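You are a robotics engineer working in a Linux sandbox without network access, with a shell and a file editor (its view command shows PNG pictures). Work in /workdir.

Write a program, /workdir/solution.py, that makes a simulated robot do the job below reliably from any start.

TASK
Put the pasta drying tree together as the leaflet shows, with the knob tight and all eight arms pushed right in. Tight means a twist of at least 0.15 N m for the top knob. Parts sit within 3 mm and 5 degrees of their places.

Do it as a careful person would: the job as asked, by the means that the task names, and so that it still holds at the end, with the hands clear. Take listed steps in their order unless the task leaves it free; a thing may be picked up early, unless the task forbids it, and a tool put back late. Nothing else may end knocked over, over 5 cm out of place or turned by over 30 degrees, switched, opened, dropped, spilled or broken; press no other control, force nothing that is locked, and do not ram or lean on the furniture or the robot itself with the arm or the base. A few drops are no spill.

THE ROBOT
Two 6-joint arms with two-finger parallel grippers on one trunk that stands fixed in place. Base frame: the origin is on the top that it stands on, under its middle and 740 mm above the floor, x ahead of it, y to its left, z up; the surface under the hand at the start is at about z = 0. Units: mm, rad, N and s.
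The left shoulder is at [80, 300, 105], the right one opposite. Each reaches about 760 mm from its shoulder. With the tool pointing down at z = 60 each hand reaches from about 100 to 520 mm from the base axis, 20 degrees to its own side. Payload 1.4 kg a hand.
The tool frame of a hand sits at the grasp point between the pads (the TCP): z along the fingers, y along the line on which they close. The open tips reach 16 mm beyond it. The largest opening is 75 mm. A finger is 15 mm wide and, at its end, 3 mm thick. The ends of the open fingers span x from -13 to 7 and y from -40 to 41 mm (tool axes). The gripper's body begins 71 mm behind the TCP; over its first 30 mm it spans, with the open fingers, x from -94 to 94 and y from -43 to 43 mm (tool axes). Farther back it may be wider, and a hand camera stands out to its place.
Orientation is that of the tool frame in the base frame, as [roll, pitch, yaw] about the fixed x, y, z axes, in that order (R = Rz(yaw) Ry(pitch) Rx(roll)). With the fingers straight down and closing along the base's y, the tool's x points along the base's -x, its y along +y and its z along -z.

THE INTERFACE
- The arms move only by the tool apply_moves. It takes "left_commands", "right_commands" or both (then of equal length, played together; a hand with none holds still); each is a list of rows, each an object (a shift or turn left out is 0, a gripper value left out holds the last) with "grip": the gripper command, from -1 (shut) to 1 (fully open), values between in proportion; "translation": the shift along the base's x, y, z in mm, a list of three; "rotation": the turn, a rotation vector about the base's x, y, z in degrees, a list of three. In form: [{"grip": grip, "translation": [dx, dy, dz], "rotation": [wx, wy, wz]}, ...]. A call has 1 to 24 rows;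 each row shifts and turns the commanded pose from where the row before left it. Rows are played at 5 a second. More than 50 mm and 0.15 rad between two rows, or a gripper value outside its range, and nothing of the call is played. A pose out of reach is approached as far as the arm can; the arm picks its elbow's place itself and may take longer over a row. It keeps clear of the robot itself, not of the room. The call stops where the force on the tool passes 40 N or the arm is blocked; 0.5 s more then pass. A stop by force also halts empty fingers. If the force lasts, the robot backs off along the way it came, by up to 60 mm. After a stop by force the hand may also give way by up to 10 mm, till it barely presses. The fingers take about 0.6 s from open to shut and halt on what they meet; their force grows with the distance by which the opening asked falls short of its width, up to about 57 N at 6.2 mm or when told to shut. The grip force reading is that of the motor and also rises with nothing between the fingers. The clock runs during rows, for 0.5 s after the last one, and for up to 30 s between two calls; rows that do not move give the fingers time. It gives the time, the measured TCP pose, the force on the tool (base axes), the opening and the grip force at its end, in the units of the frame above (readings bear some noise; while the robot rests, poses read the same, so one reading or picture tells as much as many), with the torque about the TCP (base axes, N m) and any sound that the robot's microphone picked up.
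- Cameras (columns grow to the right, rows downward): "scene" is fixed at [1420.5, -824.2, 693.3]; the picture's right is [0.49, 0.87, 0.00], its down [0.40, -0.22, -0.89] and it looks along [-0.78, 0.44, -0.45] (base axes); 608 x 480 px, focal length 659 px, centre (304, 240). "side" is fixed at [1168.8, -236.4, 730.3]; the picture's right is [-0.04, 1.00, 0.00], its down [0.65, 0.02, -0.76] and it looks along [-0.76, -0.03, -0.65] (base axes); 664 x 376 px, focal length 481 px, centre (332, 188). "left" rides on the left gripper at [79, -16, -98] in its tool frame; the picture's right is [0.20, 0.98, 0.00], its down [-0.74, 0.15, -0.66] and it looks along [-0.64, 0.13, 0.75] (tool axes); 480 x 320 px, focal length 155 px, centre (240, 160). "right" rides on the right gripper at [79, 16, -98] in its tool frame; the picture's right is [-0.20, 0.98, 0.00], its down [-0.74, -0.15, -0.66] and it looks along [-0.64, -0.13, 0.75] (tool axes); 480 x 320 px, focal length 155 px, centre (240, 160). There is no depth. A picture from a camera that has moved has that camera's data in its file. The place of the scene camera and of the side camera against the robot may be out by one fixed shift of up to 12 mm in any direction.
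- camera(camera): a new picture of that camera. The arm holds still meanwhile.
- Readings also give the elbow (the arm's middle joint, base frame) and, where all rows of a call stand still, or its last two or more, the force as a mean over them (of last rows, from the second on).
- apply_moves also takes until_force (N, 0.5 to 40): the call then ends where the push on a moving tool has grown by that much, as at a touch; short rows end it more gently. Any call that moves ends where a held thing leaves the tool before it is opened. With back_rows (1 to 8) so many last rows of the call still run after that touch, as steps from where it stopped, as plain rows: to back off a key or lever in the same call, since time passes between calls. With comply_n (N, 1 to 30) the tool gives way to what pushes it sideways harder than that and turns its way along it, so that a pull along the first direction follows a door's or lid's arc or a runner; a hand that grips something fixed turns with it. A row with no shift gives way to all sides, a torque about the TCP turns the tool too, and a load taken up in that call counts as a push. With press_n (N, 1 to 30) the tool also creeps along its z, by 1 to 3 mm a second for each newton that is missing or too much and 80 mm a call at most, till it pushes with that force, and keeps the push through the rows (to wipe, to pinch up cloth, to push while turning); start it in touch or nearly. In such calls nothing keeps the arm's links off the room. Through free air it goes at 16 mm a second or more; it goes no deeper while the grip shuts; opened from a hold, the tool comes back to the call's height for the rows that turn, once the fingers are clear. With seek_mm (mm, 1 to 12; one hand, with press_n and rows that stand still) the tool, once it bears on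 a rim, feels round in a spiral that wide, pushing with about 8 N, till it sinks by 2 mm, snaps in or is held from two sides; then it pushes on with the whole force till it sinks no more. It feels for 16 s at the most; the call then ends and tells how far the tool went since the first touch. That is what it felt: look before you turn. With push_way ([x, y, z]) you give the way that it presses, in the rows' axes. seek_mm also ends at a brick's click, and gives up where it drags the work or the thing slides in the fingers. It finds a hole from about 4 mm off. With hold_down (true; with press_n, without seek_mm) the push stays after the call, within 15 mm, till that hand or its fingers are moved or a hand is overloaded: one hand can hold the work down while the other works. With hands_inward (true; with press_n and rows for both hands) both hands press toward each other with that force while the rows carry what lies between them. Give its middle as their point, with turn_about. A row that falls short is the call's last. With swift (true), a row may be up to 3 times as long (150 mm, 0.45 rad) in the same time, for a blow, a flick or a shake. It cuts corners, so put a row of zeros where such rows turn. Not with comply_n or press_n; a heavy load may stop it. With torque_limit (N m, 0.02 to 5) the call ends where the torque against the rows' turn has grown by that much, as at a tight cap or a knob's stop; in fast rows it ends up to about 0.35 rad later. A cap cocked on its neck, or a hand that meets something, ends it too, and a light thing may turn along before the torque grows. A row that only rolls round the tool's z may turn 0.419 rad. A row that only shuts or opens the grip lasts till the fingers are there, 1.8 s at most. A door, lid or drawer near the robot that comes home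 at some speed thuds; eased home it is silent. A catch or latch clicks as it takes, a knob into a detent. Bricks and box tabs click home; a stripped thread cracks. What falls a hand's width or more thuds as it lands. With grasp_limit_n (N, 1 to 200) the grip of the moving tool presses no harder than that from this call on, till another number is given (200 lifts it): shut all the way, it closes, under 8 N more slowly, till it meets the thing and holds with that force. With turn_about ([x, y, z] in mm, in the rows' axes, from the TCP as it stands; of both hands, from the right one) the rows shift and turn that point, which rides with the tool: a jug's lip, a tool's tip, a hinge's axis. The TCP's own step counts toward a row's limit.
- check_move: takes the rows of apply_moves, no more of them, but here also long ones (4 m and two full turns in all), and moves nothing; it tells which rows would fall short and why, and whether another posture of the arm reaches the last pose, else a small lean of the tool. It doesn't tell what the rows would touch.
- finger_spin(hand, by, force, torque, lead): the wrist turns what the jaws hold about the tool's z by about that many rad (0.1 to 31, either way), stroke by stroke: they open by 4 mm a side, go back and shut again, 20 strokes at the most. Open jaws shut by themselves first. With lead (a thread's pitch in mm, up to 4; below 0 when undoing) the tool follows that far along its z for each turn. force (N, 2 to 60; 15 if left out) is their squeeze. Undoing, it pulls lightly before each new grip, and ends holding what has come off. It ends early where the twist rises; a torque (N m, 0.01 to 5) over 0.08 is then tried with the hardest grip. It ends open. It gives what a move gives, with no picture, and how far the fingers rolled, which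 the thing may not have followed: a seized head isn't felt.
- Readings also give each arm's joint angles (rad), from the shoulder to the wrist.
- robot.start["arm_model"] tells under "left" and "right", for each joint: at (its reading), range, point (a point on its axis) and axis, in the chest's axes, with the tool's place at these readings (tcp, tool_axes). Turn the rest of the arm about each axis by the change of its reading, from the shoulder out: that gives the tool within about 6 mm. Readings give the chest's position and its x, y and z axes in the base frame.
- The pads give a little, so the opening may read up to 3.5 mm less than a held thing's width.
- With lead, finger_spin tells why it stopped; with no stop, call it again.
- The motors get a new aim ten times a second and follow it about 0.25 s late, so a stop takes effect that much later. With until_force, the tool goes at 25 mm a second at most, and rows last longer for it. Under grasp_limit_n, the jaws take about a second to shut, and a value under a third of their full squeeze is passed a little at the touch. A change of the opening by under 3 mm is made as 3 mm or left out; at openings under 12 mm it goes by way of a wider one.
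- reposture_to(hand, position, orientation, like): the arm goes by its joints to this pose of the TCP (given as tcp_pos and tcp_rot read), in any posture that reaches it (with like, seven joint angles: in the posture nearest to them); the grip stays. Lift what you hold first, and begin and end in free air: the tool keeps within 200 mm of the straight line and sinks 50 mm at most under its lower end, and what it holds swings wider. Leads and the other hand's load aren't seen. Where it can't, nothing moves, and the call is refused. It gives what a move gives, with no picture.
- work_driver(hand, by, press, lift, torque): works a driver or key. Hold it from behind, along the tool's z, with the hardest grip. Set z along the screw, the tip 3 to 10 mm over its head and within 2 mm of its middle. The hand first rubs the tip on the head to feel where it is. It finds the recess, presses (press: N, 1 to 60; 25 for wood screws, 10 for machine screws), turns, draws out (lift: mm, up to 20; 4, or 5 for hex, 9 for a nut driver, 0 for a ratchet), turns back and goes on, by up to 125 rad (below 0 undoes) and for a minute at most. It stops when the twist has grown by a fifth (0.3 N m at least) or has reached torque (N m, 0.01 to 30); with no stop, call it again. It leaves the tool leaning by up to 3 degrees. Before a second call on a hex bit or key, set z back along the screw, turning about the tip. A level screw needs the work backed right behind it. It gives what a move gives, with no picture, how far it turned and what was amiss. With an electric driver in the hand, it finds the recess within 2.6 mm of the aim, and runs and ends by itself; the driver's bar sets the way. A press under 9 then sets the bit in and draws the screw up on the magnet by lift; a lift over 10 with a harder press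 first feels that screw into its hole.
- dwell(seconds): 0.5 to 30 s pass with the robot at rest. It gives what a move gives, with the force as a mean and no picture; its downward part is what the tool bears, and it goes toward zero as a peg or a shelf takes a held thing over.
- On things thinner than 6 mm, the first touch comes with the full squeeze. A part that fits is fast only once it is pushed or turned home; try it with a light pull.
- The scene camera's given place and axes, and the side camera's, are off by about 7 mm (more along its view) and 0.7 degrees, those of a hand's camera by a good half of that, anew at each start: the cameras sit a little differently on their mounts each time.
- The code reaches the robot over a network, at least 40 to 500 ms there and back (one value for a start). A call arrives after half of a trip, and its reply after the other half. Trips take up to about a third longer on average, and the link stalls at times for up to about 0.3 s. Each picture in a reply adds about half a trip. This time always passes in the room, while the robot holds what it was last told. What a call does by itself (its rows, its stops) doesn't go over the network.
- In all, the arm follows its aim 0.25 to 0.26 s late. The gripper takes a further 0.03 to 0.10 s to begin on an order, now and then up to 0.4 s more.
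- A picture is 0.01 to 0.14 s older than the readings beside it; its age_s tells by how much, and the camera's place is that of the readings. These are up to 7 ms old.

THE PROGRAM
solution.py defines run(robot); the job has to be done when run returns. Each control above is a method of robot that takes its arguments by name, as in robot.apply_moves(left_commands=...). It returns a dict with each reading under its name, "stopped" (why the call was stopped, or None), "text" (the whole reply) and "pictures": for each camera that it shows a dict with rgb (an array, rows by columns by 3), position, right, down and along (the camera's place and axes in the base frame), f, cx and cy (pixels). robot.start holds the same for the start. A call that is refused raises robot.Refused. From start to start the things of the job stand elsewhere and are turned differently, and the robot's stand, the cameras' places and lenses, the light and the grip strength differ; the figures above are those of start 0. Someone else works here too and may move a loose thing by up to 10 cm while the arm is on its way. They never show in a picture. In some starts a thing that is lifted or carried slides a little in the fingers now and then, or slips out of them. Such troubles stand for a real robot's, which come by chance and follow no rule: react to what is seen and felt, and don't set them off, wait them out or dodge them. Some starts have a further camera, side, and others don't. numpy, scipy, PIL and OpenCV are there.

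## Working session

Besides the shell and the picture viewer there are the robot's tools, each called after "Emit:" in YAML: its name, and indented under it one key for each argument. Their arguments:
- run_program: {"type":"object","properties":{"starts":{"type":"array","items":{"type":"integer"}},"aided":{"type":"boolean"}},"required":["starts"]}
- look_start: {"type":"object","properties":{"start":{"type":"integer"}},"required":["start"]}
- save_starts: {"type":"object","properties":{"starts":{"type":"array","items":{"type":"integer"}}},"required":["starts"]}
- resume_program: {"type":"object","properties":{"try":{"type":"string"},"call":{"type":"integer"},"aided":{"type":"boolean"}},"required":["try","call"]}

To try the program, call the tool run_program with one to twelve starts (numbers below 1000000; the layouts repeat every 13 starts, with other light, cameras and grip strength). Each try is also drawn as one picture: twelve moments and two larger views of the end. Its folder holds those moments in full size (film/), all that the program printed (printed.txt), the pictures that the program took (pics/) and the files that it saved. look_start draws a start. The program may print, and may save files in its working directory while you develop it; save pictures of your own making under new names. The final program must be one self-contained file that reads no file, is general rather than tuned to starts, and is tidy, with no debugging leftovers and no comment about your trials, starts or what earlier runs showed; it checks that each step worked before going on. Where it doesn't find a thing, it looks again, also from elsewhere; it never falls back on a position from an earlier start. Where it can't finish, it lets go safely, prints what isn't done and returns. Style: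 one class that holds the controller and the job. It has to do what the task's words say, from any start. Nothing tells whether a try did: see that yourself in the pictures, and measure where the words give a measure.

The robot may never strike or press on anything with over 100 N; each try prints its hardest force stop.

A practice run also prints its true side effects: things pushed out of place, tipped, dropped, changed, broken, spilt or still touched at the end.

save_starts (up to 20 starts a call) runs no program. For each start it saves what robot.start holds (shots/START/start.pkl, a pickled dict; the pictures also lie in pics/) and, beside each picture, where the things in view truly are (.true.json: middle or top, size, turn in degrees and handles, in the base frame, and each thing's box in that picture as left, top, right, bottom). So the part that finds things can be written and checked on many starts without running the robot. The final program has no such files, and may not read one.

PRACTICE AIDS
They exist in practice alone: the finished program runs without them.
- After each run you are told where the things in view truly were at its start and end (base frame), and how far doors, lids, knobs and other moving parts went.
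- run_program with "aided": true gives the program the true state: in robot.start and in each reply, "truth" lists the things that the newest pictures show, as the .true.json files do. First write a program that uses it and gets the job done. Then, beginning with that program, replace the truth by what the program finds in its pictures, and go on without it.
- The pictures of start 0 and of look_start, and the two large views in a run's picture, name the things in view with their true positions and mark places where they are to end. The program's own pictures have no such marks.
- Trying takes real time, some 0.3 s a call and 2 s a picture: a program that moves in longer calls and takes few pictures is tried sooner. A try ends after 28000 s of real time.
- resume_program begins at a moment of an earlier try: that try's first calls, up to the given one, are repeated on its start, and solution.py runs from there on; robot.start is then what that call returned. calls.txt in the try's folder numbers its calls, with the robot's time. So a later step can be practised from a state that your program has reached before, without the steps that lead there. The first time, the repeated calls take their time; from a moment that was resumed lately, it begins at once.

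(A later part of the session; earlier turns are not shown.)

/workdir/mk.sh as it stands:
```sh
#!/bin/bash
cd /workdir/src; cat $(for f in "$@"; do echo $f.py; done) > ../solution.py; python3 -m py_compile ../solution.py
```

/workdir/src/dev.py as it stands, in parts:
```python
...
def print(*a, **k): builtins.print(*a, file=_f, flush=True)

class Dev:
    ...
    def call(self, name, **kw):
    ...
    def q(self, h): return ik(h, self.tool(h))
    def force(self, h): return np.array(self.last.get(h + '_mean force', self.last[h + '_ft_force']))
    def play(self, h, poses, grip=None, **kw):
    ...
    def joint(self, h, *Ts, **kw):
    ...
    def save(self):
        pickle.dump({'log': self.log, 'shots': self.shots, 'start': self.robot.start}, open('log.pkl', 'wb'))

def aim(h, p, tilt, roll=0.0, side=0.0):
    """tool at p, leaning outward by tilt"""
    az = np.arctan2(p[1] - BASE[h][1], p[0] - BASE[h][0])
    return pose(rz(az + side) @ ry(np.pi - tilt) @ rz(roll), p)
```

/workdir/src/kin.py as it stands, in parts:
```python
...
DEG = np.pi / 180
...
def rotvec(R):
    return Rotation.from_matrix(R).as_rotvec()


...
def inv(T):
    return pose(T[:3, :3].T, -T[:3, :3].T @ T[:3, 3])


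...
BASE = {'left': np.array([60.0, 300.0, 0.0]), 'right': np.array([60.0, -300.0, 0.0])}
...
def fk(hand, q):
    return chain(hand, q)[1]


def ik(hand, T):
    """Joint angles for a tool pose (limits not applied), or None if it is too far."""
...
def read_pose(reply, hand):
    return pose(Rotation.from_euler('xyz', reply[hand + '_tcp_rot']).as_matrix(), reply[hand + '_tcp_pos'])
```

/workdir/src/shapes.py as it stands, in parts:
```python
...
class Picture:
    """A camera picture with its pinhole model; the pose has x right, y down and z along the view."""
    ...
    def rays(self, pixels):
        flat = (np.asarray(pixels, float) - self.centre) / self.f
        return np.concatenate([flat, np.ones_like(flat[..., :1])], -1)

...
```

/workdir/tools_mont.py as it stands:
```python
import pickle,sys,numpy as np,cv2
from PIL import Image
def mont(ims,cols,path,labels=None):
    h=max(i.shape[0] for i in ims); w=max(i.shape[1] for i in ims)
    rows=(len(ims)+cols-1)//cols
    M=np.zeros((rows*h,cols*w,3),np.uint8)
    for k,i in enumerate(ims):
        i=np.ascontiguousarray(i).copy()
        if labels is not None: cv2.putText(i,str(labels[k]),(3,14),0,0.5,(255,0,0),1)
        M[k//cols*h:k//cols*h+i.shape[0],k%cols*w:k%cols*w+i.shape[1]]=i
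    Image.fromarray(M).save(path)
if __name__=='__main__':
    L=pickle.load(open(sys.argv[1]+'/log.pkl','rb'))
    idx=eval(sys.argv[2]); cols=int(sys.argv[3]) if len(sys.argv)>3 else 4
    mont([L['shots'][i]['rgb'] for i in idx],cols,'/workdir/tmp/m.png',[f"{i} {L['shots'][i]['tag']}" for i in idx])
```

View /workdir/tmp/m.png

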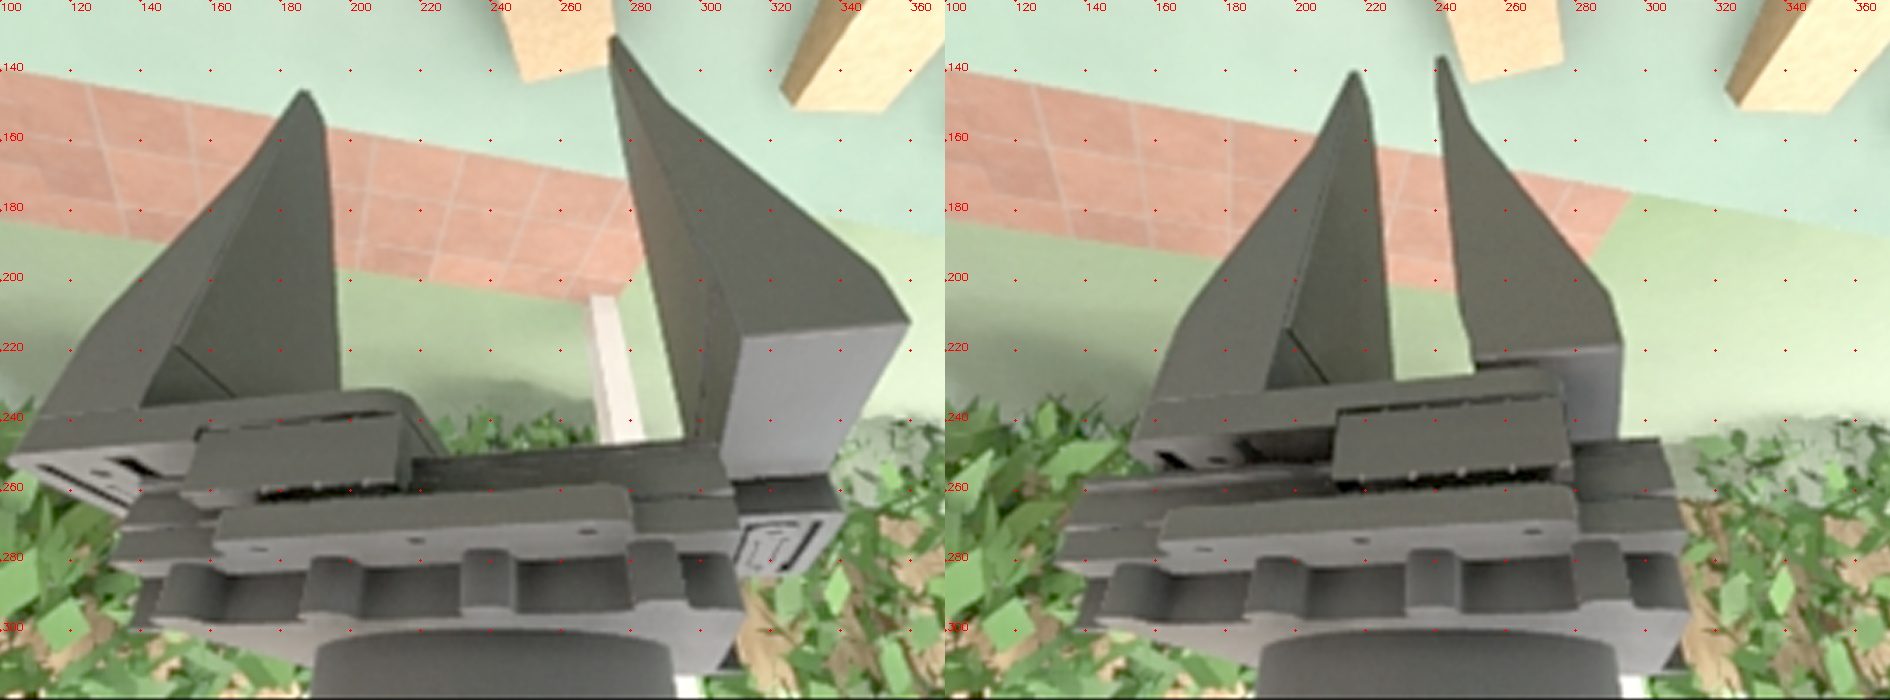

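```bash
cd /workdir; cat > tmp/g3.py <<'E'
exec(open('/workdir/tools_fit.py').read())
import glob
np.set_printoptions(precision=1,suppress=True,linewidth=170)
L=pickle.load(open('runs/006_start4/log.pkl','rb')); st=L['start']
pic=Picture(st['pictures']['right']); M=inv(read_pose(st,'right'))@pic.pose
def tri(a,b,dy):
    r1=M[:3,:3]@pic.rays(a); r2=M[:3,:3]@pic.rays(b)
    t=np.linalg.lstsq(np.stack([r1,-r2],1),np.array([0,dy,0.]),rcond=None)[0]; return M[:3,3]+t[0]*r1
for n,a,b in [('tip',(275.5,130),(241.7,136)),('k1',(290.5,148.5),(250,155)),('k2',(350.5,197),(289.5,203)),('ob',(360,212),(293.3,218)),('ib',(312,216.5),(251,222))]: print('+',n,tri(a,b,28))
for n,a,b in [('tip',(187,145.5),(217,140.3)),('k1',(172,165),(207,160)),('k2',(125.5,214),(166,210)),('ob',(103,252),(153,246)),('far',(193,156),(221,150)),('in',(150,218.5),(197.5,213.5))]: print('-',n,tri(a,b,-28))
def tips(rgb):
    g=rgb.astype(float); out=[]
    m=((g.max(2)<110)&(np.abs(g[...,0]-g[...,1])<14)).astype(np.uint8); m=cv2.morphologyEx(m,cv2.MORPH_OPEN,np.ones((2,2)))
    n,l=cv2.connectedComponents(m); m=l==np.bincount(l[260:310,170:310].ravel())[1:].argmax()+1
    for x0,x1 in((165,215),(260,310)):
        ys,xs=np.nonzero(m[110:,x0:x1]); y=ys.min(); out.append((xs[ys<=y+1].mean()+x0-0.5,y+110-1))
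    return out
for h in ('right','left'):
    A=[];Ms=[]
    for f in sorted(glob.glob('shots/*/start.pkl')):
        d=pickle.load(open(f,'rb')); p=Picture(d['pictures'][h]); M=inv(read_pose(d,h))@p.pose; a,b=tips(p.rgb)
        if min(a[1],b[1])<115: continue
        r1=M[:3,:3]@p.rays(a); r2=M[:3,:3]@p.rays(b); t=np.linalg.lstsq(np.stack([r2,-r1],1),np.array([0,77,0.]),rcond=None)[0]
        A.append(M[:3,3]+(t[0]*r2+t[1]*r1)/2); Ms.append(np.r_[M[:3,3],rotvec(M[:3,:3])/DEG])
        if f=='shots/4/start.pkl': print('start4',A[-1])
    A=np.array(A); print(h,len(A),np.median(A,0),A.std(0),'M',np.mean(Ms,0),np.std(Ms,0))
E
./py tmp/g3.py
```

```text
+ tip [ 8.9 31.3 13.1]
+ k1 [  8.5  36.9 -12.8]
+ k2 [  7.5  54.6 -54.1]
+ ob [  7.7  54.4 -61.9]
+ ib [  7.   34.8 -61.4]
- tip [  7.7 -46.9  15.2]
- k1 [  9.6 -51.  -11.4]
- k2 [  4.4 -73.  -46.5]
- ob [  7.  -69.6 -69.2]
- far [ -5.3 -46.8  15.8]
- in [  8.7 -49.3 -54.3]
start4 [ 8.  -7.  11.1]
right 17 [10.6 -0.5 10.3] [12.6  3.8 15.1] M [ 78.5  16.3 -97.3 -29.5 -36.3  96.8] [0.7 0.4 0.5 0.1 0.1 0.1]
start4 [12.  -2.8  5.4]
left 25 [ 7.3 -0.6  8. ] [18.8  2.9 13.5] M [ 78.8 -16.4 -98.6 -34.3 -28.   74.7] [0.6 0.5 0.3 0.1 0.1 0.1]
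```

```bash
cd /workdir
cat > src/e4.py <<'E'
def run(robot):
    d = Dev(robot)
    rng = np.random.default_rng(3); out = []
    def rec(h, tag): out.append((h, tag, d.last['time'], ik(h, d.cmd[h]), d.q(h), d.force(h), np.array(d.last[h + '_moment'])))
    try:
        for h in ('right', 'left'):
            for T in (aim(h, np.array([300, BASE[h][1] * 0.3, 260]), 55 * DEG, 0.3, 0.3), aim(h, np.array([300, BASE[h][1] * 0.6, 110]), 10 * DEG, -0.5)):
                d.joint(h, T); d.call('dwell', seconds=1); rec(h, 'arrive'); q0 = ik(h, T)
                for i in range(14):
                    d.play(h, [fk(h, q0 + rng.uniform(-2.5, 2.5, 6) * DEG * [.6, .7, 1, 1, 1, 1])] * 4); rec(h, 'step')
                    if i % 5 == 0:
                        for s in (0.5, 1, 3): d.call('dwell', seconds=s); rec(h, 'dwell')
                for i in range(4):
                    q1 = q0 + rng.uniform(-2.5, 2.5, 6) * DEG
                    d.play(h, [fk(h, q1)] * 4); rec(h, 'step')
                    amp = np.array([.9, 1.3, 1.8, 1.8, 1.4, 1.4]) * DEG
                    n = (8, 10)[i % 2]; hold = (1, 2)[i % 2]
                    d.play(h, [fk(h, q1 + amp * (-1) ** k * (1 - k / n) * (1.5, 1.1)[i % 2]) for k in range(n) for _ in range(hold)] + [fk(h, q1)] * 3); rec(h, 'dither%d' % (i % 2))
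            d.joint(h, aim(h, np.array([350, BASE[h][1], 200]), 30 * DEG))
        pickle.dump(out, open('dyn.pkl', 'wb'))
    finally:
        d.save()
E
./mk.sh kin shapes dev e4
```

```text
(no output)
```

Emit:
run_program:
  starts: [1,2]

```text
start 1: the program crashed; ended at 46 s after 27 calls; force stops 0; side effects: none; picture: runs/007_start1/film.png
truly, at the start (base frame, mm): lower cross foot middle [453.0, -194.0, 15.0], turned -29.0 degrees; upper cross foot middle [218.0, 49.0, 15.0], turned -135.0 degrees; pasta tree post middle [546.0, -340.0, 14.0], turned 134.0 degrees; pale hub middle [341.0, -339.0, 13.0], turned -82.0 degrees; drying arm middle [675.0, -442.0, 18.0], turned 168.0 degrees; drying arm middle [644.0, -435.0, 18.0], turned 168.0 degrees; drying arm middle [613.0, -429.0, 18.0], turned 168.0 degrees; drying arm middle [581.0, -422.0, 18.0], turned 168.0 degrees; dark hub middle [563.0, -647.0, 13.0], turned -68.0 degrees; drying arm middle [144.0, 76.0, 18.0], turned 137.0 degrees; drying arm middle [121.0, 98.0, 18.0], turned 137.0 degrees; drying arm middle [98.0, 120.0, 18.0], turned 137.0 degrees; drying arm middle [74.0, 142.0, 18.0], turned 137.0 degrees; spacer collar middle [271.0, -99.0, 15.0], turned -134.0 degrees; top knob middle [1.0, 196.0, 18.0], turned 59.0 degrees; dowel rest middle [629.0, -432.0, 8.0], turned -102.0 degrees
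truly, at the end (base frame, mm): lower cross foot middle [453.0, -194.0, 15.0], turned -29.0 degrees; upper cross foot middle [218.0, 49.0, 15.0], turned -135.0 degrees; pasta tree post middle [546.0, -340.0, 14.0], turned 134.0 degrees; pale hub middle [341.0, -339.0, 13.0], turned -82.0 degrees; drying arm middle [675.0, -442.0, 18.0], turned 168.0 degrees; drying arm middle [644.0, -435.0, 18.0], turned 168.0 degrees; drying arm middle [613.0, -429.0, 18.0], turned 168.0 degrees; drying arm middle [581.0, -422.0, 18.0], turned 168.0 degrees; dark hub middle [563.0, -647.0, 13.0], turned -68.0 degrees; drying arm middle [144.0, 76.0, 18.0], turned 137.0 degrees; drying arm middle [121.0, 98.0, 18.0], turned 137.0 degrees; drying arm middle [98.0, 120.0, 18.0], turned 137.0 degrees; drying arm middle [74.0, 142.0, 18.0], turned 137.0 degrees; spacer collar middle [271.0, -99.0, 15.0], turned -134.0 degrees; top knob middle [1.0, 196.0, 18.0], turned 59.0 degrees; dowel rest middle [110.0, 108.0, 8.0], turned -133.0 degrees
Traceback (most recent call last):
  File "solution.py", line 431, in run
    d.play(h, [fk(h, q1 + amp * (-1) ** k * (1 - k / n) * (1.5, 1.1)[i % 2]) for k in range(n) for _ in range(hold)] + [fk(h, q1)] * 3); rec(h, 'dither%d' % (i % 2))
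    ~~~~~~^^^^^^^^^^^^^^^^^^^^^^^^^^^^^^^^^^^^^^^^^^^^^^^^^^^^^^^^^^^^^^^^^^^^^^^^^^^^^^^^^^^^^^^^^^^^^^^^^^^^^^^^^^^^^^^^^^^^^^^^^^^^^
  File "solution.py", line 375, in play
    r = self.call('apply_moves', **{h + '_commands': rows}, **kw)
  File "solution.py", line 356, in call
    r = getattr(self.robot, name)(**kw)
Refused: row 2 steps farther than a row can; nothing moved

start 2: the program crashed; ended at 46 s after 27 calls; force stops 0; side effects: none; picture: runs/007_start2/film.png
truly, at the start (base frame, mm): lower cross foot middle [414.0, -303.0, 15.0], turned -148.0 degrees; upper cross foot middle [302.0, -120.0, 15.0], turned -38.0 degrees; pasta tree post middle [482.0, -373.0, 14.0], turned 130.0 degrees; pale hub middle [473.0, -527.0, 13.0], turned -131.0 degrees; drying arm middle [693.0, -433.0, 18.0], turned 148.0 degrees; drying arm middle [666.0, -416.0, 18.0], turned 148.0 degrees; drying arm middle [638.0, -399.0, 18.0], turned 148.0 degrees; drying arm middle [611.0, -382.0, 18.0], turned 148.0 degrees; dark hub middle [554.0, -598.0, 13.0], turned 165.0 degrees; drying arm middle [212.0, 57.0, 18.0], turned 149.0 degrees; drying arm middle [185.0, 74.0, 18.0], turned 149.0 degrees; drying arm middle [157.0, 90.0, 18.0], turned 149.0 degrees; drying arm middle [130.0, 107.0, 18.0], turned 149.0 degrees; spacer collar middle [144.0, -168.0, 15.0], turned 134.0 degrees; top knob middle [23.0, 139.0, 18.0], turned -42.0 degrees; dowel rest middle [653.0, -408.0, 8.0], turned -122.0 degrees
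truly, at the end (base frame, mm): lower cross foot middle [414.0, -303.0, 15.0], turned -148.0 degrees; upper cross foot middle [302.0, -120.0, 15.0], turned -38.0 degrees; pasta tree post middle [482.0, -373.0, 14.0], turned 130.0 degrees; pale hub middle [473.0, -527.0, 13.0], turned -131.0 degrees; drying arm middle [693.0, -433.0, 18.0], turned 148.0 degrees; drying arm middle [666.0, -416.0, 18.0], turned 148.0 degrees; drying arm middle [638.0, -399.0, 18.0], turned 148.0 degrees; drying arm middle [611.0, -382.0, 18.0], turned 148.0 degrees; dark hub middle [554.0, -598.0, 13.0], turned 165.0 degrees; drying arm middle [212.0, 57.0, 18.0], turned 149.0 degrees; drying arm middle [185.0, 74.0, 18.0], turned 149.0 degrees; drying arm middle [157.0, 90.0, 18.0], turned 149.0 degrees; drying arm middle [130.0, 107.0, 18.0], turned 149.0 degrees; spacer collar middle [144.0, -168.0, 15.0], turned 134.0 degrees; top knob middle [23.0, 139.0, 18.0], turned -42.0 degrees; dowel rest middle [172.0, 81.0, 8.0], turned -121.0 degrees
Traceback (most recent call last):
  File "solution.py", line 431, in run
    d.play(h, [fk(h, q1 + amp * (-1) ** k * (1 - k / n) * (1.5, 1.1)[i % 2]) for k in range(n) for _ in range(hold)] + [fk(h, q1)] * 3); rec(h, 'dither%d' % (i % 2))
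    ~~~~~~^^^^^^^^^^^^^^^^^^^^^^^^^^^^^^^^^^^^^^^^^^^^^^^^^^^^^^^^^^^^^^^^^^^^^^^^^^^^^^^^^^^^^^^^^^^^^^^^^^^^^^^^^^^^^^^^^^^^^^^^^^^^^
  File "solution.py", line 375, in play
    r = self.call('apply_moves', **{h + '_commands': rows}, **kw)
  File "solution.py", line 356, in call
    r = getattr(self.robot, name)(**kw)
Refused: row 2 steps farther than a row can; nothing moved
```

```bash
cd /workdir && ls && cat src/kin.py && cat src/dev.py
```

```text
__pycache__
mk.sh
pics
py
runs
shots
solution.py
src
start0
tmp
tools_ba.py
tools_crop.py
tools_fit.py
tools_mont.py
tools_sheet.py
tools_truth.py
import numpy as np
from scipy.spatial.transform import Rotation

EX, EY, EZ = np.eye(3)
DEG = np.pi / 180


def unit(v):
    v = np.asarray(v, float)
    return v / (np.linalg.norm(v, axis=-1, keepdims=True) + 1e-12)


def wrap(a, period=2 * np.pi):
    return (a + period / 2) % period - period / 2


def rot(v):
    """Rotation matrix of a rotation vector."""
    x, y, z = v
    a = (x * x + y * y + z * z) ** 0.5
    if a < 1e-12:
        return np.eye(3)
    k = np.array([[0, -z, y], [z, 0, -x], [-y, x, 0]]) / a
    return np.eye(3) + np.sin(a) * k + (1 - np.cos(a)) * k @ k


def rotvec(R):
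    return Rotation.from_matrix(R).as_rotvec()


def rx(a):
    c, s = np.cos(a), np.sin(a)
    return np.array([[1, 0, 0], [0, c, -s], [0, s, c]])


def ry(a):
    c, s = np.cos(a), np.sin(a)
    return np.array([[c, 0, s], [0, 1, 0], [-s, 0, c]])


def rz(a):
    c, s = np.cos(a), np.sin(a)
    return np.array([[c, -s, 0], [s, c, 0], [0, 0, 1]])


def pose(R=None, p=(0, 0, 0)):
    T = np.eye(4)
    if R is not None:
        T[:3, :3] = R
    T[:3, 3] = p
    return T


def shift(x=0.0, y=0.0, z=0.0):
    return pose(None, (x, y, z))


def inv(T):
    return pose(T[:3, :3].T, -T[:3, :3].T @ T[:3, 3])


def apply(T, points):
    return np.asarray(points, float) @ T[:3, :3].T + T[:3, 3]


def yaw_of(T):
    return np.arctan2(T[1, 0] - T[0, 1], T[0, 0] + T[1, 1])


def blend(A, B, s):
    """The pose a share s of the way from A to B."""
    turn = rotvec(B[:3, :3] @ A[:3, :3].T)
    return pose(rot(turn * s) @ A[:3, :3], A[:3, 3] + s * (B[:3, 3] - A[:3, 3]))


def gap(A, B):
    """Distance and angle between two poses."""
    c = (np.trace(A[:3, :3].T @ B[:3, :3]) - 1) / 2
    return np.linalg.norm(A[:3, 3] - B[:3, 3]), np.arccos(np.clip(c, -1, 1))


# Arm geometry. Joints: azimuth, shoulder, elbow, wrist pitch, wrist yaw, roll.
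BASE = {'left': np.array([60.0, 300.0, 0.0]), 'right': np.array([60.0, -300.0, 0.0])}
SHOULDER = np.array([20.0, 0.0, 105.0])
UPPER, FORE, FORE_BEND, WRIST = 264.0, 252.25, 0.2401, 74.0
TOOL = np.array([44.0, 0.0, 166.3])
Q_LOW = np.array([-2.58, -1.53, 0.30, -1.535, -1.53, -2.059])
Q_HIGH = np.array([2.58, 2.05, 3.05, 1.535, 1.53, 2.059])


def chain(hand, q):
    """Shoulder, elbow, wrist pitch and wrist yaw points, and the tool pose."""
    turn = rz(q[0])
    angles = np.array([q[1], q[1] + q[2] - FORE_BEND, q[1] + q[2] + q[3]])
    links = np.array([UPPER, FORE, WRIST])[:, None] * np.stack([np.sin(angles), 0 * angles, np.cos(angles)], 1)
    points = BASE[hand] + np.cumsum(np.vstack([SHOULDER, links]), 0) @ turn.T
    R = turn @ ry(angles[2]) @ rx(q[4]) @ rz(q[5])
    return points, pose(R, points[3] + R @ TOOL)


def fk(hand, q):
    return chain(hand, q)[1]


def ik(hand, T):
    """Joint angles for a tool pose (limits not applied), or None if it is too far."""
    R = T[:3, :3]
    w = T[:3, 3] - R @ TOOL - BASE[hand]
    azimuth = np.arctan2(w[1], w[0])
    L = rz(-azimuth) @ R
    pitch = np.arctan2(L[0, 2], L[2, 2]) % (2 * np.pi)
    r = np.hypot(w[0], w[1]) - SHOULDER[0] - WRIST * np.sin(pitch)
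    z = w[2] - SHOULDER[2] - WRIST * np.cos(pitch)
    c = (r * r + z * z - UPPER ** 2 - FORE ** 2) / (2 * UPPER * FORE)
    if abs(c) > 1:
        return None
    bend = np.arccos(c)
    shoulder = np.arctan2(r, z) - np.arctan2(FORE * np.sin(bend), UPPER + FORE * np.cos(bend))
    elbow = bend + FORE_BEND
    return np.array([azimuth, shoulder, elbow, wrap(pitch - shoulder - elbow),
                     np.arcsin(np.clip(-L[1, 2], -1, 1)), np.arctan2(L[1, 0], L[1, 1])])


def margin(q):
    """How far the joints are from their nearest limit."""
    return -1.0 if q is None else float(np.min(np.minimum(q - Q_LOW, Q_HIGH - q)))


def jacobian(hand, q):
    """Tool shift and turn per joint, in base axes."""
    points, T = chain(hand, q)
    side = rz(q[0]) @ EY
    axes = np.array([EZ, side, side, side, rz(q[0]) @ ry(q[1] + q[2] + q[3]) @ EX, T[:3, 2]])
    on_axis = np.array([BASE[hand], points[0], points[1], points[2], points[3], points[3]])
    return np.vstack([np.cross(axes, T[:3, 3] - on_axis).T, axes.T])


def read_pose(reply, hand):
    return pose(Rotation.from_euler('xyz', reply[hand + '_tcp_rot']).as_matrix(), reply[hand + '_tcp_pos'])
import pickle, time, builtins
_f = open('log.txt', 'w')
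def print(*a, **k): builtins.print(*a, file=_f, flush=True)

class Dev:
    def __init__(self, robot):
        self.robot = robot; self.last = robot.start; self.log = []; self.shots = []
        self.cmd = {h: read_pose(robot.start, h) for h in BASE}
        self.truth = robot.start.get('truth')
    def call(self, name, **kw):
        r = getattr(self.robot, name)(**kw)
        if 'time' in r: self.last = r
        if r.get('truth'): self.truth = r['truth']
        self.log.append((name, kw, {k: v for k, v in r.items() if k != 'pictures'}, {h: self.cmd[h].copy() for h in BASE}))
        if r.get('stopped'): print('STOPPED', name, r['stopped'])
        extra = [l for l in r['text'].split('\n') if not l.startswith(('left_', 'right_', 'time', 'chest', 'taken')) and 'joints allow' not in l]
        if extra: print('  |', name, extra)
        return r
    def tool(self, h): return read_pose(self.last, h)
    def q(self, h): return ik(h, self.tool(h))
    def force(self, h): return np.array(self.last.get(h + '_mean force', self.last[h + '_ft_force']))
    def play(self, h, poses, grip=None, **kw):
        r = None
        for i in range(0, len(poses), 24):
            rows = []
            for T in poses[i:i + 24]:
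                row = {'translation': (T[:3, 3] - self.cmd[h][:3, 3]).tolist(), 'rotation': (rotvec(T[:3, :3] @ self.cmd[h][:3, :3].T) / DEG).tolist()}
                if grip is not None: row['grip'] = grip
                rows.append(row); self.cmd[h] = T
            r = self.call('apply_moves', **{h + '_commands': rows}, **kw)
            if r['stopped']: self.cmd[h] = self.tool(h); break
        return r
    def line(self, h, T, step=30, **kw):
        d, a = gap(self.cmd[h], T); n = int(max(1, np.ceil(d / step), np.ceil(a / (0.14*step/40))))
        A = self.cmd[h]
        return self.play(h, [blend(A, T, (i + 1) / n) for i in range(n)], **kw)
    def joint(self, h, *Ts, **kw):
        out = []; q0 = ik(h, self.cmd[h])
        for T in Ts:
            q1 = ik(h, T)
            n = 1
            while True:
                P = [fk(h, q0 + (q1 - q0) * i / n) for i in range(n + 1)]
                g = np.array([gap(a, b) for a, b in zip(P, P[1:])])
                if g[:, 0].max() < 40 and g[:, 1].max() < 0.14: break
                n += 1
            out += P[1:]; q0 = q1
        return self.play(h, out, **kw)
    def settle(self, h, T, n=2):
        for i in range(n):
            M = self.tool(h); C = self.cmd[h]
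            self.line(h, pose(T[:3, :3] @ M[:3, :3].T @ C[:3, :3], C[:3, 3] + T[:3, 3] - M[:3, 3]))
    def look(self, cam, tag=''):
        r = self.call('camera', camera=cam)
        p = r['pictures'][cam]
        self.shots.append(dict(p, cam=cam, tag=tag, truth=r.get('truth'), reading={k: v for k, v in self.last.items() if k not in ('pictures', 'truth', 'text', 'arm_model')}, cmd={h: self.cmd[h].copy() for h in BASE}, n=len(self.log)))
        return p
    def grip(self, h, g, n=1, **kw):
        return self.call('apply_moves', **{h + '_commands': [{'grip': g}] * n}, **kw)
    def thing(self, name):
        return [t for t in self.truth if t['name'] == name]
    def save(self):
        pickle.dump({'log': self.log, 'shots': self.shots, 'start': self.robot.start}, open('log.pkl', 'wb'))

def aim(h, p, tilt, roll=0.0, side=0.0):
    """tool at p, leaning outward by tilt"""
    az = np.arctan2(p[1] - BASE[h][1], p[0] - BASE[h][0])
    return pose(rz(az + side) @ ry(np.pi - tilt) @ rz(roll), p)
```

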